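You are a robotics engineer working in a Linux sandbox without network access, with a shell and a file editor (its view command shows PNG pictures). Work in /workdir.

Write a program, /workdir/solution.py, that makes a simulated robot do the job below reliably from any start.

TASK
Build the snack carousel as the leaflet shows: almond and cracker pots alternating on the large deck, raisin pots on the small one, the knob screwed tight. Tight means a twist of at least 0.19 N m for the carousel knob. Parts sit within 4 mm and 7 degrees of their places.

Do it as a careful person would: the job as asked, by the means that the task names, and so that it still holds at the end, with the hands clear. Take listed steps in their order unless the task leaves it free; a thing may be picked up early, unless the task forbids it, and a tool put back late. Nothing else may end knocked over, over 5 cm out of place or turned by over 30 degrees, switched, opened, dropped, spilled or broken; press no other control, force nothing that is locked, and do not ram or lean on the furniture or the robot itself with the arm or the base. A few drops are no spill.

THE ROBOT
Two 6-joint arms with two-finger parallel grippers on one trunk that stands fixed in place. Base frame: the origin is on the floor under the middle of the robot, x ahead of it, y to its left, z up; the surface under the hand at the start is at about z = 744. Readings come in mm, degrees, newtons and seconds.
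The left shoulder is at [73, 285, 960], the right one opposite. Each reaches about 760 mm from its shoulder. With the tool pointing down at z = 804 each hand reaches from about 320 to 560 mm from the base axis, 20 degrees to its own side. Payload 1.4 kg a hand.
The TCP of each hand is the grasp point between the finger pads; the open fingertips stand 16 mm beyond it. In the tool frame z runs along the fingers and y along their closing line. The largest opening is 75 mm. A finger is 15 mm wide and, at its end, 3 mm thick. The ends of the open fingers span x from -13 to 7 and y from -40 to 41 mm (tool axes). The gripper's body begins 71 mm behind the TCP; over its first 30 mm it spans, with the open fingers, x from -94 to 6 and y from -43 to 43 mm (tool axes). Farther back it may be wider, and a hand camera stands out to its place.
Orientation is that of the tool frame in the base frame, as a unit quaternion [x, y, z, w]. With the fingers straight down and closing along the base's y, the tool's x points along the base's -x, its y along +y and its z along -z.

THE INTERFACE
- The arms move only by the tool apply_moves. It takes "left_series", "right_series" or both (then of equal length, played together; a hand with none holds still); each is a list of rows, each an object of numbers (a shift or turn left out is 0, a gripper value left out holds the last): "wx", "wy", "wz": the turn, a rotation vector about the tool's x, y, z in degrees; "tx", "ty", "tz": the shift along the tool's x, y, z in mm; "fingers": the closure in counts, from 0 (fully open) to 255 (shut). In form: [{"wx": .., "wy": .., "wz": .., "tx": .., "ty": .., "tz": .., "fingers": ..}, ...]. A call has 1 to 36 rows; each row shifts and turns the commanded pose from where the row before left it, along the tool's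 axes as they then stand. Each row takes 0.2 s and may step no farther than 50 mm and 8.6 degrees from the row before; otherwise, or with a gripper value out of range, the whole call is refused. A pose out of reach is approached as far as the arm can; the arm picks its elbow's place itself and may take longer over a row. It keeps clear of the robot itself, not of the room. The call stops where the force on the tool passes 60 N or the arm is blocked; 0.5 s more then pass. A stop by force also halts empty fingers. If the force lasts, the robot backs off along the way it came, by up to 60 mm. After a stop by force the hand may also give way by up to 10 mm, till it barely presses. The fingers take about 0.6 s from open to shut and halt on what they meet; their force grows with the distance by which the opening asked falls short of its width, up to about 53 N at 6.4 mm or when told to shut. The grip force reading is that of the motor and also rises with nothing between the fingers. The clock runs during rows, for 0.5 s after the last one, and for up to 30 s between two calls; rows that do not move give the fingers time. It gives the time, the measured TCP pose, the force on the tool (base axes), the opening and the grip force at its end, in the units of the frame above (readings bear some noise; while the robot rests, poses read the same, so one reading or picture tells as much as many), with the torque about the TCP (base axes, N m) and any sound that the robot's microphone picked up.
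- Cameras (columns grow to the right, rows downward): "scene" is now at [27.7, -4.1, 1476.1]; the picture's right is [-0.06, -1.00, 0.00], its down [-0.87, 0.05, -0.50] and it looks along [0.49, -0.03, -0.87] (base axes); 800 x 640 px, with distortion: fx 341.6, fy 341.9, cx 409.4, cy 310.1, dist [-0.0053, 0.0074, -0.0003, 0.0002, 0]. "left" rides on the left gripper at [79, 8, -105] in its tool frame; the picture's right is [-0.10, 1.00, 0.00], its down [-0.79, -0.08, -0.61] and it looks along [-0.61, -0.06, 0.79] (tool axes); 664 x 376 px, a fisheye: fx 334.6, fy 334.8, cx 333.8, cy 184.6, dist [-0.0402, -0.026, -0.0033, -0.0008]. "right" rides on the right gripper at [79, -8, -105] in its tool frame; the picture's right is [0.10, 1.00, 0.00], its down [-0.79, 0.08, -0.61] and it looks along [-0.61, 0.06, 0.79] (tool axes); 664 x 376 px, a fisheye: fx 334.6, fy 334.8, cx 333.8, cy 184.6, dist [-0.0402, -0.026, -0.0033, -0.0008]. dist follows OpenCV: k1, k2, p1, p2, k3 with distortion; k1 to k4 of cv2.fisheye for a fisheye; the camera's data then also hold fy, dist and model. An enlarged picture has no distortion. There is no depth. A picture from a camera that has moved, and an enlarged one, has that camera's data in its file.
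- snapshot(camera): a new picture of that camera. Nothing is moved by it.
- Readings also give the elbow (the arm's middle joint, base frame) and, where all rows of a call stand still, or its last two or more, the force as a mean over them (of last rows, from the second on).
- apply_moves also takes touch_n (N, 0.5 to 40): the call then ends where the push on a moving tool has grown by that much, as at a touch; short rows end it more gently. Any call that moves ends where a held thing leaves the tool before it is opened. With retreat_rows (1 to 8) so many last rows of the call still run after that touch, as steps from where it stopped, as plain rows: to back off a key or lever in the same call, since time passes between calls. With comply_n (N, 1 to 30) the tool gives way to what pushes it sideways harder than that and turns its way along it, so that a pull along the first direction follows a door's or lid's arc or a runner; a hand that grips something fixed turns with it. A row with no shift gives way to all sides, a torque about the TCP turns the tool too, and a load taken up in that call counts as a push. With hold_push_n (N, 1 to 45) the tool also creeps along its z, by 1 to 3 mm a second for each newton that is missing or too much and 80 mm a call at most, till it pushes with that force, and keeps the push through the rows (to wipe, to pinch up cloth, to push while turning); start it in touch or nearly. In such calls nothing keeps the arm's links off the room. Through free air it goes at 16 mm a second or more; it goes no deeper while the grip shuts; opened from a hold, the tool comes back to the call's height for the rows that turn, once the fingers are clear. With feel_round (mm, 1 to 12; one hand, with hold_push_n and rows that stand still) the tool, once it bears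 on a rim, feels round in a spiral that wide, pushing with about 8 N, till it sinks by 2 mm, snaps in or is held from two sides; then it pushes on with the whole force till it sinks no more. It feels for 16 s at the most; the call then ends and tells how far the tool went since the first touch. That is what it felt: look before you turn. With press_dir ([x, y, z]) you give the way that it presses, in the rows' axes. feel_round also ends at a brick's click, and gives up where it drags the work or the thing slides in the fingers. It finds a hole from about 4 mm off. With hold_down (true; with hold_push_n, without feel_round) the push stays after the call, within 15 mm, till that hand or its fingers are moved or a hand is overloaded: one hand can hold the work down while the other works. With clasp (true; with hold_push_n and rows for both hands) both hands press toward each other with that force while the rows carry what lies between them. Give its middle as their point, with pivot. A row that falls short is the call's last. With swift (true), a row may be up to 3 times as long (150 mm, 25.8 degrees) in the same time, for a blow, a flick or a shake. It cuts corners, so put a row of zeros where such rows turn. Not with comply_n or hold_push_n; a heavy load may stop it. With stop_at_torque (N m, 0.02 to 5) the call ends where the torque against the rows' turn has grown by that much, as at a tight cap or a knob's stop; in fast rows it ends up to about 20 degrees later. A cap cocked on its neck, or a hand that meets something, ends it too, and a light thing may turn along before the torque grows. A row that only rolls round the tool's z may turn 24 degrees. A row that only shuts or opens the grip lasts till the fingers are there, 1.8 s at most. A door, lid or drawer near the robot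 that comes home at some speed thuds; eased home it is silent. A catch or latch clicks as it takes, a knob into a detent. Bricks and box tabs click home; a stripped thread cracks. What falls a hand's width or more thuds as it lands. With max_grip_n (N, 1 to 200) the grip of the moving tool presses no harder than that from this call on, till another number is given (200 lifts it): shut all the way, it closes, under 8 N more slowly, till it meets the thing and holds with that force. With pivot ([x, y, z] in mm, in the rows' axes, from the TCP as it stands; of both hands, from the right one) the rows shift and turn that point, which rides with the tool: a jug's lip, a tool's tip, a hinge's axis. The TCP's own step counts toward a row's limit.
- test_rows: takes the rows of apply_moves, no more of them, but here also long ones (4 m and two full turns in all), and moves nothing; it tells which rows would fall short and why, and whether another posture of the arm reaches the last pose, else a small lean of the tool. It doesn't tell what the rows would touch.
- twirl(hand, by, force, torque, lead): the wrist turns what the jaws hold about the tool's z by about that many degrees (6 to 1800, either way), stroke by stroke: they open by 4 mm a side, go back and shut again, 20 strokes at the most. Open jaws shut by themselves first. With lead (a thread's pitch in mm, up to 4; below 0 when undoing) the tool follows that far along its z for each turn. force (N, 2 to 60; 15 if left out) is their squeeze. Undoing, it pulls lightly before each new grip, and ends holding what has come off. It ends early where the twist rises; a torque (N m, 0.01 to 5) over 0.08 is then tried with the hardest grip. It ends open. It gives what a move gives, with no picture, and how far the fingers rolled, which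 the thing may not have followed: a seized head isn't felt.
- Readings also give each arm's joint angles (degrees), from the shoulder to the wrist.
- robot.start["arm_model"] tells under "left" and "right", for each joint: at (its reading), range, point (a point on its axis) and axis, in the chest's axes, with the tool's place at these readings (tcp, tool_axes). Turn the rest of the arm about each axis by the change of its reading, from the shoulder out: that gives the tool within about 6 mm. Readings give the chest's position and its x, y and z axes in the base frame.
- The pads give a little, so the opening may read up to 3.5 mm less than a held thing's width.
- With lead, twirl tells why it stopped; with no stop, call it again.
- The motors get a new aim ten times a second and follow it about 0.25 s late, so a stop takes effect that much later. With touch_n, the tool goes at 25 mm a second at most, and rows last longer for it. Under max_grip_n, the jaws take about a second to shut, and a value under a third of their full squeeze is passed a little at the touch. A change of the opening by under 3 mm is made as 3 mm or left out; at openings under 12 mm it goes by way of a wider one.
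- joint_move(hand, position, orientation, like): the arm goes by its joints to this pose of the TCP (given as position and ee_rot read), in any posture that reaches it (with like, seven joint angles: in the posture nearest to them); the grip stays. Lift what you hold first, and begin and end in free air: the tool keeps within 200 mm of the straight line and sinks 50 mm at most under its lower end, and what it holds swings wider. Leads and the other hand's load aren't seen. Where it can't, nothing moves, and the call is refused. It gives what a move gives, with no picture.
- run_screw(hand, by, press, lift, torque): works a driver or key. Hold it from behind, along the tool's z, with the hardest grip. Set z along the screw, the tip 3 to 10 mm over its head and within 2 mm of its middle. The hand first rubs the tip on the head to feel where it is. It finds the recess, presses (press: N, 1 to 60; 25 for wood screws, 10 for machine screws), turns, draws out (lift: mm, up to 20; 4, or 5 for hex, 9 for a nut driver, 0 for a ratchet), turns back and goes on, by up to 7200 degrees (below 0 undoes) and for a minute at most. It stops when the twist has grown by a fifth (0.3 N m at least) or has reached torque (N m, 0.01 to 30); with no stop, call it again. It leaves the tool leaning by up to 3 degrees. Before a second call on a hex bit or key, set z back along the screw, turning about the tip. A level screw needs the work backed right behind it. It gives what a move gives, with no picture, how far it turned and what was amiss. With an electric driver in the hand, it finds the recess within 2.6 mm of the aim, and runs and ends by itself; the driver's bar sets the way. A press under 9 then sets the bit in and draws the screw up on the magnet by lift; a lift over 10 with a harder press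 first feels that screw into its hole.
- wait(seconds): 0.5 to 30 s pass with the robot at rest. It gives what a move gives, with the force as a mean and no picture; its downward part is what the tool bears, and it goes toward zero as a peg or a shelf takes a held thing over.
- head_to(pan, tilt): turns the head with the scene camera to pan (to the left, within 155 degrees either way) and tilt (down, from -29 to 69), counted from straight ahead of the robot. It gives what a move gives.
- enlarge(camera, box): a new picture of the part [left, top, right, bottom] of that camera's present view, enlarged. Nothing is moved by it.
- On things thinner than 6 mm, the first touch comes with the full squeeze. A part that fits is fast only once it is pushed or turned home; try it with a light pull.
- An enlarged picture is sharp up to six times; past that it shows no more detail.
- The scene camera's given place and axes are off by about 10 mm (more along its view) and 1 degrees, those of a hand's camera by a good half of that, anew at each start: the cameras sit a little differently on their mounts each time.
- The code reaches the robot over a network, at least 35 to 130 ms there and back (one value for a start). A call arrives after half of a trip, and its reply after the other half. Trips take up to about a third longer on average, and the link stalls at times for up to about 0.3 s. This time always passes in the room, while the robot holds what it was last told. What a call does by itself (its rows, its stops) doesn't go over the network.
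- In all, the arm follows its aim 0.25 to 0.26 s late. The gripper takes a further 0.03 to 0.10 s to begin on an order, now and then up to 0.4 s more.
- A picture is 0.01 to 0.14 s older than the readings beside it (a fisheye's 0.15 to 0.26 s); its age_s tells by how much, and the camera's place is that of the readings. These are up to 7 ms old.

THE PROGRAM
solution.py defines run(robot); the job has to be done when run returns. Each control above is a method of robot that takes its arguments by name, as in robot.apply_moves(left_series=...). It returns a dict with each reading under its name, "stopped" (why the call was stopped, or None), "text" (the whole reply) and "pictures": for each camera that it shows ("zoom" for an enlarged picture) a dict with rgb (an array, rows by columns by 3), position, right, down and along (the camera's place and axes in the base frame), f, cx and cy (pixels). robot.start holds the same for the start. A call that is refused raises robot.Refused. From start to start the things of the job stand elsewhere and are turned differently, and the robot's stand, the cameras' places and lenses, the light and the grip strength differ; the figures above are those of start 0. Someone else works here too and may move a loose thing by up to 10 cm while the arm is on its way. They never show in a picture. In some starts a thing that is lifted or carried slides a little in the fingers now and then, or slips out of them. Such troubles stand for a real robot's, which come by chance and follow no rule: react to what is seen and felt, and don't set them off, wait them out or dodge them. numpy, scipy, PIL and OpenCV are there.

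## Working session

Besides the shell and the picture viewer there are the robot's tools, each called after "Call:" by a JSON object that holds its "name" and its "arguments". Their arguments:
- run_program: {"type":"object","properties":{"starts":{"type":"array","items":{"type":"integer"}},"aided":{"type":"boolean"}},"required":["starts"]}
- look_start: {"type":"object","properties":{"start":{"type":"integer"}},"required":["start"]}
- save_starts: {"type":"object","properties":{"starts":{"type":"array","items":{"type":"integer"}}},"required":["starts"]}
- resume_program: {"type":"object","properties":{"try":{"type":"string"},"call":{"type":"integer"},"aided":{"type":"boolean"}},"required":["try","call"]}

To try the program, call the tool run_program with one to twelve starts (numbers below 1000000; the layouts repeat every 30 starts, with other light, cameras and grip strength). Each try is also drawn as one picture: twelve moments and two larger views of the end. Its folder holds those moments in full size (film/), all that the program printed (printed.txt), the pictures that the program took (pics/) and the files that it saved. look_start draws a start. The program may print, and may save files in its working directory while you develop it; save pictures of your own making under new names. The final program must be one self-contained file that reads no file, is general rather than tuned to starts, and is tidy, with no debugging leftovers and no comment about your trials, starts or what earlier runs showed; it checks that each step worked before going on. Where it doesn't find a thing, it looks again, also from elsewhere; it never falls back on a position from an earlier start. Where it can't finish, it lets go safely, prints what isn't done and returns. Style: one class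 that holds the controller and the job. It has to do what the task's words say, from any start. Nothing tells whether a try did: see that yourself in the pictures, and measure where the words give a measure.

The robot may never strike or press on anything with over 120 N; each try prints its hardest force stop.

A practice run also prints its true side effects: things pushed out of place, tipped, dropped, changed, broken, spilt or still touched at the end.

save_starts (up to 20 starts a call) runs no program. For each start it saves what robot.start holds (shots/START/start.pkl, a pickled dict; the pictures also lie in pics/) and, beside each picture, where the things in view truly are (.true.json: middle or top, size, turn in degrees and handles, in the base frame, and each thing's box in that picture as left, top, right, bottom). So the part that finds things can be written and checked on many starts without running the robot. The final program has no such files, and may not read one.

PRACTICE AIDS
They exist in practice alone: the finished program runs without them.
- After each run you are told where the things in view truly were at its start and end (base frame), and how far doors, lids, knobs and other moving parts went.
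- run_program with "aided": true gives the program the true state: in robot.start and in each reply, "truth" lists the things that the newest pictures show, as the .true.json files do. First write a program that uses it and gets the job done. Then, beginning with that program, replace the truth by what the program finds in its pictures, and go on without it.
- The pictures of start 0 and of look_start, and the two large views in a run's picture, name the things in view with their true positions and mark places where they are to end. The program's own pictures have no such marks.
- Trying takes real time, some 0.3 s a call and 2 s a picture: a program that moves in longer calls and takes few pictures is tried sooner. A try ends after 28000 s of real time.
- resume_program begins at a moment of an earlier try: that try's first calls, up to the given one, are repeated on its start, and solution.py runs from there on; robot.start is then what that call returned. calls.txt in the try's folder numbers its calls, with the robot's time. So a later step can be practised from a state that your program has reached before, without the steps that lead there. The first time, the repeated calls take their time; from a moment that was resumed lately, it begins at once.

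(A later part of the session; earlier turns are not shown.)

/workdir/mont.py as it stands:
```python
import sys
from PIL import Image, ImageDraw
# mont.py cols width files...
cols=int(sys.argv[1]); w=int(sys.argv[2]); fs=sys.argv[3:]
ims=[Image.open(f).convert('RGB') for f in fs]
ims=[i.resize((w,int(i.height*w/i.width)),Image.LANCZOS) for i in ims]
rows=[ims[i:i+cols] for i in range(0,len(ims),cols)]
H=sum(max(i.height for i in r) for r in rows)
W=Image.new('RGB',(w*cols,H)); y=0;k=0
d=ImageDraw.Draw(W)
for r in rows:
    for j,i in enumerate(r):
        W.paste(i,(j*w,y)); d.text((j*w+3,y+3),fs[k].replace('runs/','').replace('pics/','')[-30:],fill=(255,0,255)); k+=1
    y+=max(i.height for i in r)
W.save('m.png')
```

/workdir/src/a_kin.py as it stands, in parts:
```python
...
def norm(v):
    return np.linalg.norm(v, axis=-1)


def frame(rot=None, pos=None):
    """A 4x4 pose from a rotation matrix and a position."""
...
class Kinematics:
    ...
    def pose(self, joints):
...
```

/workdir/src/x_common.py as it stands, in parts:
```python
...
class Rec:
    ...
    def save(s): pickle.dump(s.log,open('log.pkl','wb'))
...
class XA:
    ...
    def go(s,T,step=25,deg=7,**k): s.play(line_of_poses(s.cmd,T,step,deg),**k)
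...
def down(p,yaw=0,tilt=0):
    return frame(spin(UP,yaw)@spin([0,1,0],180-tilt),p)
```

Call:
{"name": "run_program", "arguments": {"starts": [0]}}

```text
start 0: the program ran to its end; ended at 43 s after 45 calls; force stops 0; side effects: none; picture: runs/005_start0/film.png
truly, at the start (base frame, mm): thrust bearing middle [370.0, -185.0, 758.0], turned -45.0 degrees; large deck middle [369.0, 238.0, 771.0], turned 172.0 degrees; almond pot middle [549.0, -137.0, 781.0], turned -126.0 degrees; cracker pot middle [531.0, -228.0, 781.0], turned 44.0 degrees; almond pot middle [390.0, -403.0, 781.0], turned 57.0 degrees; cracker pot middle [600.0, -303.0, 773.0], turned 165.0 degrees; almond pot middle [462.0, -233.0, 781.0], turned -116.0 degrees; cracker pot middle [426.0, -97.0, 776.0], turned -88.0 degrees; long spacer middle [394.0, -238.0, 772.0], turned -86.0 degrees; small deck middle [516.0, 486.0, 769.0], turned -49.0 degrees; raisin pot middle [553.0, -380.0, 775.0], turned 156.0 degrees; raisin pot middle [462.0, -313.0, 775.0], turned 91.0 degrees; raisin pot middle [466.0, -454.0, 775.0], turned -56.0 degrees; short spacer middle [347.0, -49.0, 753.0], turned 43.0 degrees; brass collar middle [393.0, -463.0, 757.0], turned 157.0 degrees; carousel knob middle [553.0, -473.0, 772.0], turned 112.0 degrees
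truly, at the end (base frame, mm): thrust bearing middle [370.0, -185.0, 758.0], turned -45.0 degrees; large deck middle [369.0, 238.0, 771.0], turned 172.0 degrees; almond pot middle [549.0, -137.0, 781.0], turned -126.0 degrees; cracker pot middle [531.0, -228.0, 781.0], turned 44.0 degrees; almond pot middle [390.0, -403.0, 781.0], turned 57.0 degrees; cracker pot middle [600.0, -303.0, 773.0], turned 165.0 degrees; almond pot middle [462.0, -233.0, 781.0], turned -116.0 degrees; cracker pot middle [426.0, -97.0, 776.0], turned -88.0 degrees; long spacer middle [394.0, -238.0, 772.0], turned -86.0 degrees; small deck middle [516.0, 486.0, 769.0], turned -49.0 degrees; raisin pot middle [553.0, -380.0, 775.0], turned 156.0 degrees; raisin pot middle [462.0, -313.0, 775.0], turned 91.0 degrees; raisin pot middle [466.0, -454.0, 775.0], turned -56.0 degrees; short spacer middle [347.0, -49.0, 753.0], turned 43.0 degrees; brass collar middle [393.0, -463.0, 757.0], turned 157.0 degrees; carousel knob middle [553.0, -473.0, 772.0], turned 112.0 degrees
.9 -1.5] [-0.11  0.23 -0.11] dq [ 0.16  0.24  0.03 -0.03  0.08  0.28] F [ 0.  -1.1 -0.6] [ 0.   -0.02  0.03] None
y-1 t 20.5 err [ 0.   0.7 -1.4] [-0.11  0.11 -0.11] dq [ 0.13  0.21  0.04 -0.12  0.1   0.25] F [ 1.2  1.  -0.3] [ 0.01  0.04 -0.04] None
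y-1 t 21.3 err [-0.1  1.5 -1.2] [-0.11  0.11 -0.11] dq [ 0.25  0.2   0.   -0.07  0.1   0.37] F [0.9 0.2 0. ] [-0.01  0.01  0.01] None
y-1 t 22.1 err [ 0.   1.  -1.1] [-0.11  0.11 -0.11] dq [ 0.18  0.2  -0.02 -0.05  0.1   0.29] F [ 1.7  0.5 -0.1] [ 0.02  0.   -0.04] None
z+1 t 22.9 err [ 0.   1.  -2.1] [-0.11  0.11 -0.11] dq [ 0.18  0.25  0.14 -0.26  0.1   0.29] F [0.  0.2 0.3] [ 0.01  0.02 -0.02] None
z+1 t 23.7 err [-0.5  0.8 -2.4] [-0.11  0.23 -0.  ] dq [ 0.16  0.26  0.21 -0.23  0.08  0.16] F [ 0.6  0.5 -0.8] [ 0.01 -0.04  0.01] None
z+1 t 24.5 err [-0.9  0.5 -2.5] [-0.11  0.23 -0.11] dq [ 0.11  0.17  0.38 -0.3   0.08  0.23] F [ 1.2  1.1 -0.8] [ 0.01 -0.03 -0.01] None
z+1 t 25.3 err [-1.3  0.5 -3.6] [-0.11  0.34 -0.  ] dq [ 0.13  0.24  0.54 -0.43  0.07  0.13] F [-0.1  0.3 -0.8] [-0.01 -0.01  0.02] None
z-1 t 26.1 err [-1.3  0.5 -2.6] [-0.11  0.34 -0.  ] dq [ 0.13  0.2   0.38 -0.22  0.07  0.13] F [ 0.6 -0.1 -0.2] [ 0.01  0.03 -0.03] None
z-1 t 26.9 err [-1.1  0.7 -1.7] [-0.11  0.34 -0.  ] dq [ 0.15  0.2   0.16 -0.    0.07  0.15] F [0.  0.  0.1] [ 0.03 -0.01  0.01] None
z-1 t 27.7 err [-0.6  0.7 -0.8] [-0.11  0.23 -0.  ] dq [ 0.15  0.16 -0.01  0.09  0.08  0.15] F [ 0.8 -0.3 -0.4] [ 0.02 -0.03 -0.03] None
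z-1 t 28.5 err [0.1 0.7 0. ] [-0.11  0.   -0.  ] dq [ 0.15  0.05 -0.08  0.04  0.11  0.15] F [ 0.6  0.  -0.3] [ 0.    0.03 -0.01] None
z-1 t 29.3 err [0.  0.9 0. ] [-0.11  0.   -0.  ] dq [ 0.18  0.04 -0.06  0.03  0.11  0.18] F [0.7 0.6 0.7] [0.   0.02 0.  ] None
z-1 t 30.1 err [0.  0.9 1.1] [-0.11  0.   -0.  ] dq [ 0.18 -0.02 -0.23  0.26  0.11  0.18] F [0.8 0.4 0.6] [ 0.03  0.02 -0.01] None
go t 31.9 err [0.3 1.4 0. ] [-0.23 -0.23 -0.  ] dq [ 0.39 -0.23  0.21 -0.24  0.19  0.39] F [ 1.3 -0.4  0.3] [-0.01 -0.03  0.01] None
wait t 33.4 err [-0.1  1.4  0. ] [-0.23 -0.11 -0.11] dq [ 0.37 -0.21  0.2  -0.15  0.21  0.49] F [ 0.2  0.6 -0.8] [-0.02  0.   -0.05] None
go t 36.6 err [-2.3 -2.   2.2] [-0.07  0.2   0.22] dq [-0.24 -0.51  0.27  0.44 -0.21 -0.42] F [-4.3  0.1 -0.8] [ 0.02  0.01 -0.03] None
wait t 38.2 err [-2.3 -1.9  2.5] [-0.07  0.2   0.22] dq [-0.23 -0.52  0.23  0.49 -0.2  -0.41] F [-1.7 -0.2  0.7] [ 0.01 -0.02  0.05] None
50 60.1 0.1 39.2
100 46.0 0.1 40.2
200 16.1 0.0 41.2
255 0.0 40.9 42.2
0 74.9 0.1 43.4
```

```bash
cd /workdir; ls runs runs/005*; head -42 runs/005*/printed.txt
```

```text
runs:
002_start0
004_start9
005_start0

runs/005_start0:
calls.txt
film
film.png
log.pkl
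pics
printed.txt
solution.py
zero t 1.3 err [ 0.  -0.1  0. ] [-0.    0.   -0.11] dq [-0.03 -0.    0.   -0.   -0.    0.08] F [ 0.8 -0.3 -0.4] [-0.02  0.04 -0.01] None
zero t 2.2 err [ 0.  -0.1  0. ] [-0.    0.   -0.11] dq [-0.03 -0.    0.   -0.   -0.    0.08] F [ 0.2 -0.2  0.4] [-0.02  0.02  0.03] None
go t 3.6 err [-1.5  0.   0.7] [-0.11  0.   -0.  ] dq [ 0.08 -0.35  0.35  0.01  0.11  0.08] F [-1.9 -0.9 -0.3] [0.03 0.   0.05] None
zero t 4.5 err [-1.1 -0.1  0.7] [-0.11 -0.11 -0.  ] dq [ 0.06 -0.37  0.37 -0.1   0.13  0.06] F [ 0.6 -0.4  0.7] [0.02 0.01 0.02] None
zero t 5.2 err [-1.1 -0.1  0.7] [-0.11 -0.11 -0.  ] dq [ 0.06 -0.37  0.37 -0.1   0.13  0.06] F [-0.4 -0.6  0.7] [0.   0.04 0.05] None
zero t 6.0 err [-1.1 -0.1  0.7] [-0.11 -0.11 -0.  ] dq [ 0.06 -0.37  0.37 -0.1   0.13  0.06] F [-0.5  0.1  0.8] [ 0.   -0.01 -0.02] None
x+1 t 6.8 err [-1.  -0.2  1.3] [-0.11 -0.11 -0.  ] dq [ 0.04 -0.38  0.25  0.04  0.13  0.04] F [-2.9  0.  -0.8] [ 0.   -0.01  0.01] None
x+1 t 7.6 err [-0.7  0.4  0.5] [-0.11 -0.11 -0.  ] dq [ 0.13 -0.26  0.25 -0.09  0.13  0.13] F [-3.3 -0.3 -0.4] [ 0.06  0.   -0.02] None
x+1 t 8.4 err [-1.1 -0.8  0.7] [-0.11 -0.23 -0.11] dq [-0.05 -0.5   0.55 -0.26  0.14  0.07] F [-3.4 -1.3  0.2] [ 0.01  0.05 -0.02] None
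x+1 t 9.2 err [-1.3  0.   0.6] [ 0.   -0.23 -0.  ] dq [ 0.04 -0.53  0.62 -0.31  0.03  0.04] F [-0.7  0.   0.4] [-0.01  0.04  0.  ] None
x-1 t 10.0 err [-0.2 -0.5  0.8] [ 0.   -0.23 -0.11] dq [-0.07 -0.32  0.25 -0.16  0.03  0.05] F [ 1.6  0.7 -0.1] [ 0.03 -0.03 -0.03] None
x-1 t 10.9 err [ 0.3  0.6 -0.2] [-0.11 -0.11  0.11] dq [ 0.15 -0.    0.03 -0.13  0.13  0.03] F [2.2 0.3 1.5] [0.01 0.04 0.07] None
x-1 t 11.7 err [-0.4  0.6 -0.8] [-0.11  0.11  0.11] dq [ 0.15  0.09  0.07 -0.03  0.1   0.04] F [4.  0.1 0.1] [0.02 0.04 0.04] None
x-1 t 12.5 err [-1.   0.1 -1.3] [-0.11  0.23 -0.  ] dq [ 0.07  0.08  0.22 -0.06  0.08  0.07] F [1.5 0.  0. ] [ 0.02 -0.01  0.  ] None
x-1 t 13.3 err [ 0.   0.  -1.4] [-0.11  0.23 -0.  ] dq [ 0.04  0.3  -0.08  0.02  0.08  0.04] F [ 1.4  0.3 -0.8] [-0.01  0.01  0.01] None
x-1 t 14.1 err [ 0.   0.  -1.6] [-0.11  0.23 -0.  ] dq [ 0.04  0.31 -0.05 -0.02  0.08  0.04] F [1.2 0.4 0.2] [0.02 0.02 0.01] None
y+1 t 14.9 err [-0.2  0.  -1.2] [-0.11  0.23  0.11] dq [ 0.05  0.25 -0.05  0.04  0.08 -0.06] F [ 0.9 -0.3 -1.2] [-0.02 -0.06  0.03] None
y+1 t 15.7 err [-0.2 -0.3 -1.7] [-0.11  0.23 -0.  ] dq [-0.    0.26  0.05 -0.07  0.08 -0.  ] F [ 0.5  0.2 -0.8] [ 0.   -0.02  0.  ] None
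y+1 t 16.5 err [-0.4 -0.4 -1.3] [-0.11  0.23 -0.  ] dq [-0.02  0.2   0.05 -0.01  0.08 -0.02] F [ 0.   0.5 -1.7] [0.02 0.   0.  ] None
y+1 t 17.3 err [-0.6 -0.7 -1.5] [-0.11  0.23 -0.  ] dq [-0.06  0.15  0.16 -0.07  0.08 -0.06] F [ 0.   0.  -0.5] [0.01 0.   0.  ] None
y-1 t 18.1 err [-0.6  0.3 -1.5] [-0.11  0.23 -0.  ] dq [ 0.09  0.18  0.12 -0.06  0.08  0.09] F [ 0.8  0.6 -0.8] [-0.01 -0.02  0.03] None
y-1 t 18.9 err [-0.4  0.6 -1.4] [-0.11  0.23 -0.  ] dq [ 0.13  0.23  0.02 -0.01  0.08  0.13] F [-0.6  0.1  0. ] [0.04 0.06 0.  ] None
y-1 t 19.7 err [-0.4  0.9 -1.5] [-0.11  0.23 -0.11] dq [ 0.16  0.24  0.03 -0.03  0.08  0.28] F [ 0.  -1.1 -0.6] [ 0.   -0.02  0.03] None
y-1 t 20.5 err [ 0.   0.7 -1.4] [-0.11  0.11 -0.11] dq [ 0.13  0.21  0.04 -0.12  0.1   0.25] F [ 1.2  1.  -0.3] [ 0.01  0.04 -0.04] None
y-1 t 21.3 err [-0.1  1.5 -1.2] [-0.11  0.11 -0.11] dq [ 0.25  0.2   0.   -0.07  0.1   0.37] F [0.9 0.2 0. ] [-0.01  0.01  0.01] None
y-1 t 22.1 err [ 0.   1.  -1.1] [-0.11  0.11 -0.11] dq [ 0.18  0.2  -0.02 -0.05  0.1   0.29] F [ 1.7  0.5 -0.1] [ 0.02  0.   -0.04] None
z+1 t 22.9 err [ 0.   1.  -2.1] [-0.11  0.11 -0.11] dq [ 0.18  0.25  0.14 -0.26  0.1   0.29] F [0.  0.2 0.3] [ 0.01  0.02 -0.02] None
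z+1 t 23.7 err [-0.5  0.8 -2.4] [-0.11  0.23 -0.  ] dq [ 0.16  0.26  0.21 -0.23  0.08  0.16] F [ 0.6  0.5 -0.8] [ 0.01 -0.04  0.01] None
z+1 t 24.5 err [-0.9  0.5 -2.5] [-0.11  0.23 -0.11] dq [ 0.11  0.17  0.38 -0.3   0.08  0.23] F [ 1.2  1.1 -0.8] [ 0.01 -0.03 -0.01] None
z+1 t 25.3 err [-1.3  0.5 -3.6] [-0.11  0.34 -0.  ] dq [ 0.13  0.24  0.54 -0.43  0.07  0.13] F [-0.1  0.3 -0.8] [-0.01 -0.01  0.02] None
z-1 t 26.1 err [-1.3  0.5 -2.6] [-0.11  0.34 -0.  ] dq [ 0.13  0.2   0.38 -0.22  0.07  0.13] F [ 0.6 -0.1 -0.2] [ 0.01  0.03 -0.03] None
z-1 t 26.9 err [-1.1  0.7 -1.7] [-0.11  0.34 -0.  ] dq [ 0.15  0.2   0.16 -0.    0.07  0.15] F [0.  0.  0.1] [ 0.03 -0.01  0.01] None
z-1 t 27.7 err [-0.6  0.7 -0.8] [-0.11  0.23 -0.  ] dq [ 0.15  0.16 -0.01  0.09  0.08  0.15] F [ 0.8 -0.3 -0.4] [ 0.02 -0.03 -0.03] None
z-1 t 28.5 err [0.1 0.7 0. ] [-0.11  0.   -0.  ] dq [ 0.15  0.05 -0.08  0.04  0.11  0.15] F [ 0.6  0.  -0.3] [ 0.    0.03 -0.01] None
z-1 t 29.3 err [0.  0.9 0. ] [-0.11  0.   -0.  ] dq [ 0.18  0.04 -0.06  0.03  0.11  0.18] F [0.7 0.6 0.7] [0.   0.02 0.  ] None
z-1 t 30.1 err [0.  0.9 1.1] [-0.11  0.   -0.  ] dq [ 0.18 -0.02 -0.23  0.26  0.11  0.18] F [0.8 0.4 0.6] [ 0.03  0.02 -0.01] None
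go t 31.9 err [0.3 1.4 0. ] [-0.23 -0.23 -0.  ] dq [ 0.39 -0.23  0.21 -0.24  0.19  0.39] F [ 1.3 -0.4  0.3] [-0.01 -0.03  0.01] None
wait t 33.4 err [-0.1  1.4  0. ] [-0.23 -0.11 -0.11] dq [ 0.37 -0.21  0.2  -0.15  0.21  0.49] F [ 0.2  0.6 -0.8] [-0.02  0.   -0.05] None
go t 36.6 err [-2.3 -2.   2.2] [-0.07  0.2   0.22] dq [-0.24 -0.51  0.27  0.44 -0.21 -0.42] F [-4.3  0.1 -0.8] [ 0.02  0.01 -0.03] None
wait t 38.2 err [-2.3 -1.9  2.5] [-0.07  0.2   0.22] dq [-0.23 -0.52  0.23  0.49 -0.2  -0.41] F [-1.7 -0.2  0.7] [ 0.01 -0.02  0.05] None
50 60.1 0.1 39.2
100 46.0 0.1 40.2
```

```bash
cd /workdir; cat > src/x_view.py <<'E'
class View:
    def __init__(self, picture):
        self.rgb = picture.get("rgb")
        axes = np.stack([picture["right"], picture["down"], picture["along"]], 1)
        self.pose = frame(Rotation.from_matrix(axes).as_matrix(), picture["position"])
        self.focal = np.array([picture["f"], picture.get("fy", picture["f"])], float)
        self.middle = np.array([picture["cx"], picture["cy"]], float)
        self.model = picture.get("model")
        self.dist = np.array(picture.get("dist", np.zeros(5)), float)
    def project(self, points):
        local = (np.asarray(points, float) - self.pose[:3, 3]) @ self.pose[:3, :3]
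        k = self.dist
        if self.model == "fisheye":
            radius = np.maximum(norm(local[..., :2]), 1e-9)
            t = np.minimum(np.arctan2(radius, local[..., 2]), 1.3)
            flat = local[..., :2] * (t * np.polyval([*k[::-1], 1], t * t) / radius)[..., None]
        else:
            flat = local[..., :2] / np.maximum(local[..., 2:], 1e-3)
            r2 = np.sum(flat ** 2, -1, keepdims=True)
            flat = flat * (1 + k[0] * r2 + k[1] * r2 ** 2 + 2 * (flat @ k[[3, 2]])[..., None]) + r2 * k[[3, 2]]
        return flat * self.focal + self.middle
def boxof(v,lo,hi):
    P=np.array([[x,y,z] for x in(lo[0],hi[0]) for y in(lo[1],hi[1]) for z in(lo[2],hi[2])]); u=v.project(P)
    return [int(max(0,u[:,0].min())),int(max(0,u[:,1].min())),int(min(v.rgb.shape[1],u[:,0].max())),int(min(v.rgb.shape[0],u[:,1].max()))]
E
cat > src/x2.py <<'E'
def run(robot):
    robot=Rec(robot); a=XA(robot,'right'); b=XA(robot,'left')
    b.go(down([200,400,990])); a.go(down([215,-380,990]))
    v=View(robot.snapshot(camera='scene')['pictures']['scene'])
    for y in (-450,-170,110,400):
        c=v.project(np.array([485,y,760.])); h=v.focal[0]*0.25
        robot.enlarge(camera='scene',box=[int(c[0]-h*1.25),int(c[1]-h),int(c[0]+h*1.25),int(c[1]+h)])
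    for arm,P in ((a,down([400,-350,900])),(a,down([520,-330,890],0,12)),(a,down([450,-200,900],40,0)),(a,down([340,-80,970],45,10)),(b,down([400,250,900])),(b,down([420,440,900],20))):
        arm.go(P); robot.wait(seconds=0.5); robot.snapshot(camera=arm.h)
    for n,k,r in robot.log:
        if 'leant' in r['text'] or r['stopped']: print(r['text'])
    robot.save()
E
cat src/a_kin.py src/x_common.py src/x_view.py src/x2.py > solution.py
```

```text
(no output)
```

Call:
{"name": "run_program", "arguments": {"starts": [0,1,2,3,4,5,6,7,8,9,10,11]}}

```text
start 0: the program ran to its end; ended at 27 s after 25 calls; force stops 0; side effects: none; picture: runs/006_start0/film.png
truly, at the start (base frame, mm): thrust bearing middle [370.0, -185.0, 758.0], turned -45.0 degrees; large deck middle [369.0, 238.0, 771.0], turned 172.0 degrees; almond pot middle [549.0, -137.0, 781.0], turned -126.0 degrees; cracker pot middle [531.0, -228.0, 781.0], turned 44.0 degrees; almond pot middle [390.0, -403.0, 781.0], turned 57.0 degrees; cracker pot middle [600.0, -303.0, 773.0], turned 165.0 degrees; almond pot middle [462.0, -233.0, 781.0], turned -116.0 degrees; cracker pot middle [426.0, -97.0, 776.0], turned -88.0 degrees; long spacer middle [394.0, -238.0, 772.0], turned -86.0 degrees; small deck middle [516.0, 486.0, 769.0], turned -49.0 degrees; raisin pot middle [553.0, -380.0, 775.0], turned 156.0 degrees; raisin pot middle [462.0, -313.0, 775.0], turned 91.0 degrees; raisin pot middle [466.0, -454.0, 775.0], turned -56.0 degrees; short spacer middle [347.0, -49.0, 753.0], turned 43.0 degrees; brass collar middle [393.0, -463.0, 757.0], turned 157.0 degrees; carousel knob middle [553.0, -473.0, 772.0], turned 112.0 degrees
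truly, at the end (base frame, mm): thrust bearing middle [370.0, -185.0, 758.0], turned -45.0 degrees; large deck middle [369.0, 238.0, 771.0], turned 172.0 degrees; almond pot middle [549.0, -137.0, 781.0], turned -126.0 degrees; cracker pot middle [531.0, -228.0, 781.0], turned 44.0 degrees; almond pot middle [390.0, -403.0, 781.0], turned 57.0 degrees; cracker pot middle [600.0, -303.0, 773.0], turned 165.0 degrees; almond pot middle [462.0, -233.0, 781.0], turned -116.0 degrees; cracker pot middle [426.0, -97.0, 776.0], turned -88.0 degrees; long spacer middle [394.0, -238.0, 772.0], turned -86.0 degrees; small deck middle [516.0, 486.0, 769.0], turned -49.0 degrees; raisin pot middle [553.0, -380.0, 775.0], turned 156.0 degrees; raisin pot middle [462.0, -313.0, 775.0], turned 91.0 degrees; raisin pot middle [466.0, -454.0, 775.0], turned -56.0 degrees; short spacer middle [347.0, -49.0, 753.0], turned 43.0 degrees; brass collar middle [393.0, -463.0, 757.0], turned 157.0 degrees; deck board middle [425.0, 358.0, 748.0], turned -89.0 degrees

start 1: the program ran to its end; ended at 25 s after 25 calls; force stops 0; side effects: none; picture: runs/006_start1/film.png
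truly, at the start (base frame, mm): thrust bearing middle [376.0, -144.0, 756.0], turned -131.0 degrees; large deck middle [452.0, 207.0, 769.0], turned 175.0 degrees; almond pot middle [583.0, -126.0, 776.0], turned 36.0 degrees; cracker pot middle [546.0, -255.0, 780.0], turned -151.0 degrees; almond pot middle [524.0, -410.0, 780.0], turned 116.0 degrees; cracker pot middle [360.0, -293.0, 780.0], turned 79.0 degrees; almond pot middle [463.0, -249.0, 780.0], turned -124.0 degrees; cracker pot middle [469.0, -171.0, 780.0], turned -164.0 degrees; long spacer middle [335.0, -225.0, 752.0], turned 89.0 degrees; small deck middle [460.0, 469.0, 767.0], turned -39.0 degrees; raisin pot middle [518.0, -489.0, 773.0], turned 156.0 degrees; raisin pot middle [511.0, -326.0, 773.0], turned 4.0 degrees; raisin pot middle [452.0, -405.0, 773.0], turned -44.0 degrees; short spacer middle [481.0, -106.0, 750.0], turned 177.0 degrees; brass collar middle [344.0, -439.0, 755.0], turned 122.0 degrees; carousel knob middle [402.0, -486.0, 770.0], turned 7.0 degrees
truly, at the end (base frame, mm): thrust bearing middle [376.0, -144.0, 756.0], turned -131.0 degrees; large deck middle [452.0, 207.0, 769.0], turned 175.0 degrees; almond pot middle [583.0, -126.0, 776.0], turned 36.0 degrees; cracker pot middle [546.0, -255.0, 780.0], turned -151.0 degrees; almond pot middle [524.0, -410.0, 780.0], turned 116.0 degrees; cracker pot middle [360.0, -293.0, 780.0], turned 79.0 degrees; almond pot middle [463.0, -249.0, 780.0], turned -124.0 degrees; cracker pot middle [469.0, -171.0, 780.0], turned -164.0 degrees; long spacer middle [335.0, -225.0, 752.0], turned 89.0 degrees; small deck middle [460.0, 469.0, 767.0], turned -39.0 degrees; raisin pot middle [511.0, -326.0, 773.0], turned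 4.0 degrees; raisin pot middle [452.0, -405.0, 773.0], turned -44.0 degrees; short spacer middle [481.0, -106.0, 750.0], turned 177.0 degrees; brass collar middle [344.0, -439.0, 755.0], turned 122.0 degrees; carousel knob middle [402.0, -486.0, 770.0], turned 7.0 degrees; deck board middle [468.0, 323.0, 745.0], turned -96.0 degrees

start 2: the program ran to its end; ended at 26 s after 25 calls; force stops 0; side effects: none; picture: runs/006_start2/film.png
truly, at the start (base frame, mm): thrust bearing middle [474.0, -216.0, 745.0], turned 105.0 degrees; large deck middle [464.0, 218.0, 757.0], turned 23.0 degrees; almond pot middle [627.0, -257.0, 763.0], turned 75.0 degrees; cracker pot middle [571.0, -366.0, 768.0], turned 86.0 degrees; almond pot middle [619.0, -445.0, 764.0], turned -12.0 degrees; cracker pot middle [399.0, -115.0, 759.0], turned -83.0 degrees; almond pot middle [503.0, -288.0, 768.0], turned -120.0 degrees; cracker pot middle [572.0, -133.0, 753.0], turned 0.0 degrees; long spacer middle [434.0, -287.0, 758.0], turned -90.0 degrees; small deck middle [462.0, 452.0, 755.0], turned 113.0 degrees; raisin pot middle [436.0, -537.0, 761.0], turned 135.0 degrees; raisin pot middle [482.0, -371.0, 761.0], turned -145.0 degrees; raisin pot middle [453.0, -461.0, 761.0], turned 24.0 degrees; short spacer middle [503.0, -144.0, 739.0], turned -176.0 degrees; brass collar middle [613.0, -501.0, 739.0], turned 19.0 degrees; carousel knob middle [512.0, -533.0, 758.0], turned 0.0 degrees
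truly, at the end (base frame, mm): thrust bearing middle [474.0, -216.0, 745.0], turned 105.0 degrees; large deck middle [464.0, 218.0, 757.0], turned 23.0 degrees; almond pot middle [627.0, -257.0, 763.0], turned 75.0 degrees; cracker pot middle [571.0, -366.0, 768.0], turned 86.0 degrees; almond pot middle [619.0, -445.0, 764.0], turned -12.0 degrees; cracker pot middle [399.0, -115.0, 759.0], turned -83.0 degrees; almond pot middle [503.0, -288.0, 768.0], turned -120.0 degrees; cracker pot middle [572.0, -133.0, 753.0], turned 0.0 degrees; long spacer middle [434.0, -287.0, 758.0], turned -90.0 degrees; small deck middle [462.0, 452.0, 755.0], turned 113.0 degrees; raisin pot middle [436.0, -537.0, 761.0], turned 135.0 degrees; raisin pot middle [482.0, -371.0, 761.0], turned -145.0 degrees; raisin pot middle [453.0, -461.0, 761.0], turned 24.0 degrees; short spacer middle [503.0, -144.0, 739.0], turned -176.0 degrees; carousel knob middle [512.0, -533.0, 758.0], turned 0.0 degrees; deck board middle [441.0, 330.0, 735.0], turned -83.0 degrees

start 3: the program ran to its end; ended at 26 s after 25 calls; force stops 0; side effects: none; picture: runs/006_start3/film.png
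truly, at the start (base frame, mm): thrust bearing middle [415.0, -68.0, 738.0], turned 138.0 degrees; large deck middle [504.0, 283.0, 759.0], turned -103.0 degrees; almond pot middle [636.0, -104.0, 766.0], turned 117.0 degrees; cracker pot middle [592.0, -193.0, 770.0], turned 42.0 degrees; almond pot middle [557.0, -363.0, 770.0], turned -130.0 degrees; cracker pot middle [620.0, -270.0, 770.0], turned 34.0 degrees; almond pot middle [524.0, -196.0, 770.0], turned -118.0 degrees; cracker pot middle [533.0, -59.0, 761.0], turned 135.0 degrees; long spacer middle [425.0, -144.0, 760.0], turned -87.0 degrees; small deck middle [484.0, 522.0, 757.0], turned -31.0 degrees; raisin pot middle [679.0, -410.0, 751.0], turned 95.0 degrees; raisin pot middle [527.0, -270.0, 763.0], turned -78.0 degrees; raisin pot middle [438.0, -401.0, 763.0], turned -167.0 degrees; short spacer middle [442.0, -301.0, 750.0], turned -134.0 degrees; brass collar middle [541.0, -451.0, 746.0], turned 100.0 degrees; carousel knob middle [418.0, -467.0, 752.0], turned 38.0 degrees
truly, at the end (base frame, mm): thrust bearing middle [415.0, -68.0, 738.0], turned 138.0 degrees; large deck middle [504.0, 283.0, 759.0], turned -103.0 degrees; almond pot middle [636.0, -104.0, 766.0], turned 117.0 degrees; cracker pot middle [592.0, -193.0, 770.0], turned 42.0 degrees; almond pot middle [557.0, -363.0, 770.0], turned -130.0 degrees; cracker pot middle [620.0, -270.0, 770.0], turned 34.0 degrees; almond pot middle [524.0, -196.0, 770.0], turned -118.0 degrees; cracker pot middle [533.0, -59.0, 761.0], turned 135.0 degrees; long spacer middle [425.0, -144.0, 760.0], turned -87.0 degrees; small deck middle [484.0, 522.0, 757.0], turned -31.0 degrees; raisin pot middle [679.0, -410.0, 751.0], turned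 95.0 degrees; raisin pot middle [527.0, -270.0, 763.0], turned -78.0 degrees; raisin pot middle [438.0, -401.0, 763.0], turned -167.0 degrees; short spacer middle [442.0, -301.0, 750.0], turned -134.0 degrees; brass collar middle [541.0, -451.0, 746.0], turned 100.0 degrees; carousel knob middle [418.0, -467.0, 752.0], turned 38.0 degrees

start 4: the program ran to its end; ended at 26 s after 25 calls; force stops 0; side effects: none; picture: runs/006_start4/film.png
truly, at the start (base frame, mm): thrust bearing middle [358.0, -182.0, 748.0], turned 25.0 degrees; large deck middle [492.0, 200.0, 763.0], turned 82.0 degrees; almond pot middle [465.0, -131.0, 773.0], turned -103.0 degrees; cracker pot middle [535.0, -251.0, 773.0], turned 36.0 degrees; almond pot middle [458.0, -389.0, 773.0], turned 93.0 degrees; cracker pot middle [530.0, -328.0, 773.0], turned 76.0 degrees; almond pot middle [464.0, -246.0, 773.0], turned -124.0 degrees; cracker pot middle [358.0, -349.0, 773.0], turned -121.0 degrees; long spacer middle [587.0, -189.0, 754.0], turned -112.0 degrees; small deck middle [618.0, 452.0, 761.0], turned 150.0 degrees; raisin pot middle [520.0, -449.0, 766.0], turned -128.0 degrees; raisin pot middle [428.0, -324.0, 766.0], turned -81.0 degrees; raisin pot middle [456.0, -535.0, 762.0], turned 153.0 degrees; short spacer middle [363.0, -263.0, 752.0], turned -47.0 degrees; brass collar middle [368.0, -411.0, 748.0], turned 100.0 degrees; carousel knob middle [399.0, -506.0, 763.0], turned -1.0 degrees
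truly, at the end (base frame, mm): thrust bearing middle [358.0, -182.0, 748.0], turned 25.0 degrees; large deck middle [492.0, 200.0, 763.0], turned 82.0 degrees; almond pot middle [465.0, -131.0, 773.0], turned -103.0 degrees; cracker pot middle [535.0, -251.0, 773.0], turned 36.0 degrees; almond pot middle [458.0, -389.0, 773.0], turned 93.0 degrees; cracker pot middle [530.0, -328.0, 773.0], turned 76.0 degrees; almond pot middle [464.0, -246.0, 773.0], turned -124.0 degrees; cracker pot middle [358.0, -349.0, 773.0], turned -121.0 degrees; long spacer middle [587.0, -189.0, 754.0], turned -112.0 degrees; small deck middle [618.0, 452.0, 761.0], turned 150.0 degrees; raisin pot middle [520.0, -449.0, 766.0], turned -128.0 degrees; raisin pot middle [428.0, -324.0, 766.0], turned -81.0 degrees; short spacer middle [363.0, -263.0, 752.0], turned -47.0 degrees; brass collar middle [368.0, -411.0, 748.0], turned 100.0 degrees; deck board middle [508.0, 342.0, 739.0], turned -99.0 degrees; marble foot middle [495.0, 0.0, 827.0], turned -94.0 degrees

start 5: the program ran to its end; ended at 26 s after 25 calls; force stops 0; side effects: none; picture: runs/006_start5/film.png
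truly, at the start (base frame, mm): thrust bearing middle [346.0, -147.0, 751.0], turned 12.0 degrees; large deck middle [470.0, 222.0, 765.0], turned -89.0 degrees; almond pot middle [508.0, -178.0, 776.0], turned -7.0 degrees; cracker pot middle [499.0, -257.0, 776.0], turned 33.0 degrees; almond pot middle [301.0, -251.0, 772.0], turned 15.0 degrees; cracker pot middle [538.0, -366.0, 772.0], turned -103.0 degrees; almond pot middle [425.0, -249.0, 776.0], turned -127.0 degrees; cracker pot middle [434.0, -170.0, 776.0], turned -167.0 degrees; long spacer middle [507.0, -114.0, 747.0], turned -26.0 degrees; small deck middle [433.0, 466.0, 763.0], turned -99.0 degrees; raisin pot middle [482.0, -514.0, 768.0], turned -139.0 degrees; raisin pot middle [458.0, -337.0, 768.0], turned -36.0 degrees; raisin pot middle [418.0, -438.0, 768.0], turned 141.0 degrees; short spacer middle [415.0, -100.0, 745.0], turned 175.0 degrees; brass collar middle [293.0, -408.0, 747.0], turned -97.0 degrees; carousel knob middle [340.0, -560.0, 756.0], turned 133.0 degrees
truly, at the end (base frame, mm): thrust bearing middle [346.0, -147.0, 751.0], turned 12.0 degrees; large deck middle [470.0, 222.0, 765.0], turned -89.0 degrees; almond pot middle [508.0, -178.0, 776.0], turned -7.0 degrees; cracker pot middle [499.0, -257.0, 776.0], turned 33.0 degrees; almond pot middle [301.0, -251.0, 772.0], turned 15.0 degrees; cracker pot middle [538.0, -366.0, 772.0], turned -103.0 degrees; almond pot middle [425.0, -249.0, 776.0], turned -127.0 degrees; cracker pot middle [434.0, -170.0, 776.0], turned -167.0 degrees; long spacer middle [507.0, -114.0, 747.0], turned -26.0 degrees; small deck middle [433.0, 466.0, 763.0], turned -99.0 degrees; raisin pot middle [458.0, -337.0, 768.0], turned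 -36.0 degrees; raisin pot middle [418.0, -438.0, 768.0], turned 141.0 degrees; short spacer middle [415.0, -100.0, 745.0], turned 175.0 degrees; brass collar middle [293.0, -408.0, 747.0], turned -97.0 degrees; deck board middle [487.0, 309.0, 740.0], turned -101.0 degrees; marble foot middle [468.0, -7.0, 832.0], turned -97.0 degrees

start 6: the program ran to its end; ended at 25 s after 25 calls; force stops 0; side effects: none; picture: runs/006_start6/film.png
truly, at the start (base frame, mm): thrust bearing middle [464.0, -193.0, 762.0], turned 136.0 degrees; large deck middle [457.0, 289.0, 775.0], turned -70.0 degrees; almond pot middle [564.0, -130.0, 785.0], turned -2.0 degrees; cracker pot middle [378.0, -212.0, 782.0], turned -6.0 degrees; almond pot middle [509.0, -435.0, 785.0], turned -19.0 degrees; cracker pot middle [614.0, -272.0, 780.0], turned 12.0 degrees; almond pot middle [613.0, -198.0, 781.0], turned -101.0 degrees; cracker pot middle [499.0, -55.0, 779.0], turned -9.0 degrees; long spacer middle [613.0, -70.0, 767.0], turned -15.0 degrees; small deck middle [465.0, 530.0, 774.0], turned -128.0 degrees; raisin pot middle [583.0, -458.0, 778.0], turned -9.0 degrees; raisin pot middle [491.0, -276.0, 778.0], turned -82.0 degrees; raisin pot middle [489.0, -351.0, 778.0], turned -42.0 degrees; short spacer middle [394.0, -75.0, 759.0], turned 35.0 degrees; brass collar middle [608.0, -361.0, 752.0], turned -83.0 degrees; carousel knob middle [412.0, -436.0, 775.0], turned 20.0 degrees
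truly, at the end (base frame, mm): thrust bearing middle [464.0, -193.0, 762.0], turned 136.0 degrees; large deck middle [457.0, 289.0, 775.0], turned -70.0 degrees; almond pot middle [564.0, -130.0, 785.0], turned -2.0 degrees; cracker pot middle [378.0, -212.0, 782.0], turned -6.0 degrees; almond pot middle [509.0, -435.0, 785.0], turned -19.0 degrees; cracker pot middle [614.0, -272.0, 780.0], turned 12.0 degrees; almond pot middle [613.0, -198.0, 781.0], turned -101.0 degrees; cracker pot middle [499.0, -55.0, 779.0], turned -9.0 degrees; long spacer middle [613.0, -70.0, 767.0], turned -15.0 degrees; small deck middle [465.0, 530.0, 774.0], turned -128.0 degrees; raisin pot middle [491.0, -276.0, 778.0], turned -82.0 degrees; raisin pot middle [489.0, -351.0, 778.0], turned -42.0 degrees; short spacer middle [394.0, -75.0, 759.0], turned 35.0 degrees; brass collar middle [608.0, -361.0, 752.0], turned -83.0 degrees; carousel knob middle [412.0, -436.0, 775.0], turned 20.0 degrees; deck board middle [487.0, 395.0, 753.0], turned -93.0 degrees

start 7: the program ran to its end; ended at 27 s after 25 calls; force stops 0; side effects: none; picture: runs/006_start7/film.png
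truly, at the start (base frame, mm): thrust bearing middle [457.0, -213.0, 754.0], turned -85.0 degrees; large deck middle [457.0, 199.0, 767.0], turned -79.0 degrees; almond pot middle [595.0, -175.0, 777.0], turned -64.0 degrees; cracker pot middle [602.0, -277.0, 777.0], turned 45.0 degrees; almond pot middle [664.0, -453.0, 773.0], turned -52.0 degrees; cracker pot middle [608.0, -352.0, 777.0], turned 85.0 degrees; almond pot middle [505.0, -350.0, 777.0], turned 177.0 degrees; cracker pot middle [526.0, -208.0, 777.0], turned -155.0 degrees; long spacer middle [504.0, -268.0, 767.0], turned -161.0 degrees; small deck middle [420.0, 439.0, 765.0], turned -110.0 degrees; raisin pot middle [661.0, -559.0, 762.0], turned 19.0 degrees; raisin pot middle [411.0, -112.0, 762.0], turned -44.0 degrees; raisin pot middle [470.0, -431.0, 770.0], turned 95.0 degrees; short spacer middle [452.0, -383.0, 757.0], turned 75.0 degrees; brass collar middle [418.0, -466.0, 744.0], turned 111.0 degrees; carousel knob middle [533.0, -537.0, 767.0], turned -78.0 degrees
truly, at the end (base frame, mm): thrust bearing middle [457.0, -213.0, 754.0], turned -85.0 degrees; large deck middle [457.0, 199.0, 767.0], turned -79.0 degrees; almond pot middle [595.0, -175.0, 777.0], turned -64.0 degrees; cracker pot middle [602.0, -277.0, 777.0], turned 45.0 degrees; almond pot middle [664.0, -453.0, 773.0], turned -52.0 degrees; cracker pot middle [608.0, -352.0, 777.0], turned 85.0 degrees; almond pot middle [505.0, -350.0, 777.0], turned 177.0 degrees; cracker pot middle [526.0, -208.0, 777.0], turned -155.0 degrees; long spacer middle [504.0, -268.0, 767.0], turned -161.0 degrees; small deck middle [420.0, 439.0, 765.0], turned -110.0 degrees; raisin pot middle [411.0, -112.0, 762.0], turned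 -44.0 degrees; raisin pot middle [470.0, -431.0, 770.0], turned 95.0 degrees; short spacer middle [452.0, -383.0, 757.0], turned 75.0 degrees; brass collar middle [418.0, -466.0, 744.0], turned 111.0 degrees; deck board middle [459.0, 299.0, 744.0], turned -91.0 degrees; marble foot middle [529.0, -28.0, 830.0], turned -87.0 degrees

start 8: the program ran to its end; ended at 26 s after 25 calls; force stops 0; side effects: none; picture: runs/006_start8/film.png
truly, at the start (base frame, mm): thrust bearing middle [414.0, -60.0, 758.0], turned -134.0 degrees; large deck middle [452.0, 326.0, 774.0], turned -84.0 degrees; almond pot middle [666.0, -16.0, 769.0], turned -1.0 degrees; cracker pot middle [594.0, -163.0, 783.0], turned 41.0 degrees; almond pot middle [593.0, -366.0, 783.0], turned 17.0 degrees; cracker pot middle [668.0, -232.0, 768.0], turned 98.0 degrees; almond pot middle [525.0, -165.0, 783.0], turned -119.0 degrees; cracker pot middle [523.0, -90.0, 783.0], turned -159.0 degrees; long spacer middle [440.0, -300.0, 774.0], turned 41.0 degrees; small deck middle [454.0, 555.0, 772.0], turned -156.0 degrees; raisin pot middle [597.0, -443.0, 772.0], turned -42.0 degrees; raisin pot middle [499.0, -300.0, 776.0], turned 180.0 degrees; raisin pot middle [431.0, -367.0, 776.0], turned -151.0 degrees; short spacer middle [458.0, -242.0, 763.0], turned -89.0 degrees; brass collar middle [403.0, -233.0, 750.0], turned 117.0 degrees; carousel knob middle [413.0, -455.0, 765.0], turned 113.0 degrees
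truly, at the end (base frame, mm): thrust bearing middle [414.0, -60.0, 758.0], turned -134.0 degrees; large deck middle [452.0, 326.0, 774.0], turned -84.0 degrees; almond pot middle [666.0, -16.0, 769.0], turned -1.0 degrees; cracker pot middle [594.0, -163.0, 783.0], turned 41.0 degrees; almond pot middle [593.0, -366.0, 783.0], turned 17.0 degrees; cracker pot middle [668.0, -232.0, 768.0], turned 98.0 degrees; almond pot middle [525.0, -165.0, 783.0], turned -119.0 degrees; cracker pot middle [523.0, -90.0, 783.0], turned -159.0 degrees; long spacer middle [440.0, -300.0, 774.0], turned 41.0 degrees; small deck middle [454.0, 555.0, 772.0], turned -156.0 degrees; raisin pot middle [597.0, -443.0, 772.0], turned -42.0 degrees; raisin pot middle [499.0, -300.0, 776.0], turned 180.0 degrees; raisin pot middle [431.0, -367.0, 776.0], turned -151.0 degrees; short spacer middle [458.0, -242.0, 763.0], turned -89.0 degrees; brass collar middle [403.0, -233.0, 750.0], turned 117.0 degrees; carousel knob middle [413.0, -455.0, 765.0], turned 113.0 degrees

start 9: the program ran to its end; ended at 25 s after 25 calls; force stops 0; side effects: none; picture: runs/006_start9/film.png
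truly, at the start (base frame, mm): thrust bearing middle [422.0, -216.0, 754.0], turned -59.0 degrees; large deck middle [413.0, 263.0, 767.0], turned -72.0 degrees; almond pot middle [595.0, -145.0, 779.0], turned 59.0 degrees; cracker pot middle [576.0, -229.0, 779.0], turned 85.0 degrees; almond pot middle [579.0, -401.0, 779.0], turned 124.0 degrees; cracker pot middle [573.0, -319.0, 779.0], turned 84.0 degrees; almond pot middle [492.0, -242.0, 779.0], turned -116.0 degrees; cracker pot middle [486.0, -159.0, 779.0], turned -156.0 degrees; long spacer middle [420.0, -91.0, 750.0], turned 1.0 degrees; small deck middle [482.0, 478.0, 765.0], turned -4.0 degrees; raisin pot middle [567.0, -515.0, 772.0], turned -97.0 degrees; raisin pot middle [497.0, -324.0, 772.0], turned -76.0 degrees; raisin pot middle [503.0, -406.0, 772.0], turned -36.0 degrees; short spacer middle [447.0, -314.0, 757.0], turned 8.0 degrees; brass collar middle [414.0, -423.0, 752.0], turned -83.0 degrees; carousel knob middle [483.0, -516.0, 768.0], turned 53.0 degrees
truly, at the end (base frame, mm): thrust bearing middle [422.0, -216.0, 754.0], turned -59.0 degrees; large deck middle [413.0, 263.0, 767.0], turned -72.0 degrees; almond pot middle [595.0, -145.0, 779.0], turned 59.0 degrees; cracker pot middle [576.0, -229.0, 779.0], turned 85.0 degrees; almond pot middle [579.0, -401.0, 779.0], turned 124.0 degrees; cracker pot middle [573.0, -319.0, 779.0], turned 84.0 degrees; almond pot middle [492.0, -242.0, 779.0], turned -116.0 degrees; cracker pot middle [486.0, -159.0, 779.0], turned -156.0 degrees; long spacer middle [420.0, -91.0, 750.0], turned 1.0 degrees; small deck middle [482.0, 478.0, 765.0], turned -4.0 degrees; raisin pot middle [497.0, -324.0, 772.0], turned -76.0 degrees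; raisin pot middle [503.0, -406.0, 772.0], turned -36.0 degrees; short spacer middle [447.0, -314.0, 757.0], turned 8.0 degrees; brass collar middle [414.0, -423.0, 752.0], turned -83.0 degrees; deck board middle [403.0, 355.0, 742.0], turned -84.0 degrees; marble foot middle [491.0, 1.0, 837.0], turned -86.0 degrees

start 10: the program ran to its end; ended at 25 s after 25 calls; force stops 0; side effects: none; picture: runs/006_start10/film.png
truly, at the start (base frame, mm): thrust bearing middle [507.0, -177.0, 750.0], turned -40.0 degrees; large deck middle [559.0, 173.0, 762.0], turned 176.0 degrees; almond pot middle [667.0, -141.0, 769.0], turned -49.0 degrees; cracker pot middle [564.0, -395.0, 773.0], turned 36.0 degrees; almond pot middle [657.0, -418.0, 773.0], turned 120.0 degrees; cracker pot middle [657.0, -344.0, 773.0], turned 80.0 degrees; almond pot middle [482.0, -98.0, 764.0], turned -12.0 degrees; cracker pot middle [588.0, -194.0, 773.0], turned -160.0 degrees; long spacer middle [500.0, -384.0, 763.0], turned 156.0 degrees; small deck middle [600.0, 453.0, 761.0], turned -154.0 degrees; raisin pot middle [698.0, -554.0, 757.0], turned -50.0 degrees; raisin pot middle [574.0, -296.0, 766.0], turned 156.0 degrees; raisin pot middle [438.0, -457.0, 754.0], turned -90.0 degrees; short spacer middle [520.0, -318.0, 753.0], turned -65.0 degrees; brass collar middle [484.0, -511.0, 747.0], turned 170.0 degrees; carousel knob middle [547.0, -497.0, 763.0], turned 68.0 degrees
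truly, at the end (base frame, mm): thrust bearing middle [507.0, -177.0, 750.0], turned -40.0 degrees; large deck middle [559.0, 173.0, 762.0], turned 176.0 degrees; almond pot middle [667.0, -141.0, 769.0], turned -49.0 degrees; cracker pot middle [564.0, -395.0, 773.0], turned 36.0 degrees; almond pot middle [657.0, -418.0, 773.0], turned 120.0 degrees; cracker pot middle [657.0, -344.0, 773.0], turned 80.0 degrees; almond pot middle [482.0, -98.0, 764.0], turned -12.0 degrees; cracker pot middle [588.0, -194.0, 773.0], turned -160.0 degrees; long spacer middle [500.0, -384.0, 763.0], turned 156.0 degrees; small deck middle [600.0, 453.0, 761.0], turned -154.0 degrees; raisin pot middle [574.0, -296.0, 766.0], turned 156.0 degrees; raisin pot middle [438.0, -457.0, 754.0], turned -90.0 degrees; short spacer middle [520.0, -318.0, 753.0], turned -65.0 degrees; deck board middle [569.0, 308.0, 740.0], turned -99.0 degrees; marble foot middle [596.0, -22.0, 825.0], turned -89.0 degrees; jar board middle [588.0, -344.0, 744.0], turned -90.0 degrees

start 11: the program ran to its end; ended at 26 s after 25 calls; force stops 0; side effects: none; picture: runs/006_start11/film.png
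truly, at the start (base frame, mm): thrust bearing middle [389.0, -122.0, 757.0], turned -28.0 degrees; large deck middle [512.0, 223.0, 773.0], turned -89.0 degrees; almond pot middle [552.0, -153.0, 785.0], turned 140.0 degrees; cracker pot middle [554.0, -246.0, 785.0], turned -22.0 degrees; almond pot middle [573.0, -448.0, 781.0], turned -168.0 degrees; cracker pot middle [621.0, -322.0, 769.0], turned -94.0 degrees; almond pot middle [465.0, -261.0, 785.0], turned -125.0 degrees; cracker pot middle [475.0, -146.0, 785.0], turned -166.0 degrees; long spacer middle [392.0, -278.0, 774.0], turned -91.0 degrees; small deck middle [579.0, 456.0, 771.0], turned 101.0 degrees; raisin pot middle [595.0, -527.0, 765.0], turned -91.0 degrees; raisin pot middle [458.0, -340.0, 777.0], turned -85.0 degrees; raisin pot middle [489.0, -455.0, 777.0], turned 11.0 degrees; short spacer middle [363.0, -333.0, 763.0], turned -123.0 degrees; brass collar middle [346.0, -274.0, 755.0], turned -123.0 degrees; carousel knob middle [377.0, -515.0, 774.0], turned 111.0 degrees
truly, at the end (base frame, mm): thrust bearing middle [389.0, -122.0, 757.0], turned -28.0 degrees; large deck middle [512.0, 223.0, 773.0], turned -89.0 degrees; almond pot middle [552.0, -153.0, 785.0], turned 140.0 degrees; cracker pot middle [554.0, -246.0, 785.0], turned -22.0 degrees; almond pot middle [573.0, -448.0, 781.0], turned -168.0 degrees; cracker pot middle [621.0, -322.0, 769.0], turned -94.0 degrees; almond pot middle [465.0, -261.0, 785.0], turned -125.0 degrees; cracker pot middle [475.0, -146.0, 785.0], turned -166.0 degrees; long spacer middle [392.0, -278.0, 774.0], turned -91.0 degrees; small deck middle [579.0, 456.0, 771.0], turned 101.0 degrees; raisin pot middle [458.0, -340.0, 777.0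], turned -85.0 degrees; raisin pot middle [489.0, -455.0, 777.0], turned 11.0 degrees; short spacer middle [363.0, -333.0, 763.0], turned -123.0 degrees; brass collar middle [346.0, -274.0, 755.0], turned -123.0 degrees; deck board middle [531.0, 321.0, 749.0], turned -101.0 degrees; marble foot middle [509.0, 1.0, 840.0], turned -96.0 degrees
```

```bash
cd /workdir; ls -l --time-style=full-iso runs; df -h . | tail -1
```

```text
total 60
drwxr-xr-x 4 agent agent 4096 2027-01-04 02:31:42.137449828 +0000 002_start0
drwxr-xr-x 3 agent agent 4096 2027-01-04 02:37:32.473462632 +0000 004_start9
drwxr-xr-x 4 agent agent 4096 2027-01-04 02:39:57.801467944 +0000 005_start0
drwxr-xr-x 4 agent agent 4096 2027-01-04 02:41:26.833471198 +0000 006_start0
drwxr-xr-x 4 agent agent 4096 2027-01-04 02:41:27.097471207 +0000 006_start1
drwxr-xr-x 4 agent agent 4096 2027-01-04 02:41:40.373471693 +0000 006_start10
drwxr-xr-x 4 agent agent 4096 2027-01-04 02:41:42.433471768 +0000 006_start11
drwxr-xr-x 4 agent agent 4096 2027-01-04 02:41:09.077470549 +0000 006_start2
drwxr-xr-x 4 agent agent 4096 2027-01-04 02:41:41.937471750 +0000 006_start3
drwxr-xr-x 4 agent agent 4096 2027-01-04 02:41:42.033471753 +0000 006_start4
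drwxr-xr-x 4 agent agent 4096 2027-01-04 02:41:28.149471246 +0000 006_start5
drwxr-xr-x 4 agent agent 4096 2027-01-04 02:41:09.001470546 +0000 006_start6
drwxr-xr-x 4 agent agent 4096 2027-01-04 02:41:07.817470503 +0000 006_start7
drwxr-xr-x 4 agent agent 4096 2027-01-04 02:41:08.777470538 +0000 006_start8
drwxr-xr-x 4 agent agent 4096 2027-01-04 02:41:26.561471188 +0000 006_start9
/dev/vda        252G  1.6G   80G   2% /
```

```bash
cd /workdir; ls runs/006_start5/pics/*.png; python3 mont.py 3 664 runs/006_start5/pics/0{10,13,16,19,22,25}*.png runs/006_start6/pics/0{10,13,16,19,22,25}*.png; python3 - <<'E'
import pickle,glob
for s in range(12):
    L=pickle.load(open(f'runs/006_start{s}/log.pkl','rb'))
    print(s,[ (n,list(r['pictures'])) for n,k,r in L if r['pictures']][:0], 'truth' in L[3][2])
E
```

```text
runs/006_start5/pics/000_left.png
runs/006_start5/pics/000_right.png
runs/006_start5/pics/000_scene.png
runs/006_start5/pics/004_scene.png
runs/006_start5/pics/005_zoom.png
runs/006_start5/pics/006_zoom.png
runs/006_start5/pics/007_zoom.png
runs/006_start5/pics/008_zoom.png
runs/006_start5/pics/011_right.png
runs/006_start5/pics/015_right.png
runs/006_start5/pics/018_right.png
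runs/006_start5/pics/022_right.png
runs/006_start5/pics/025_left.png
runs/006_start5/pics/029_left.png
0 [] False
1 [] False
2 [] False
3 [] False
4 [] False
5 [] False
6 [] False
7 [] False
8 [] False
9 [] False
10 [] False
11 [] FalseTraceback (most recent call last):
  File "/workdir/mont.py", line 5, in <module>
    ims=[Image.open(f).convert('RGB') for f in fs]
         ~~~~~~~~~~^^^
    fp = builtins.open(filename, "rb")
FileNotFoundError: [Errno 2] No such file or directory: 'runs/006_start5/pics/010*.png'
```

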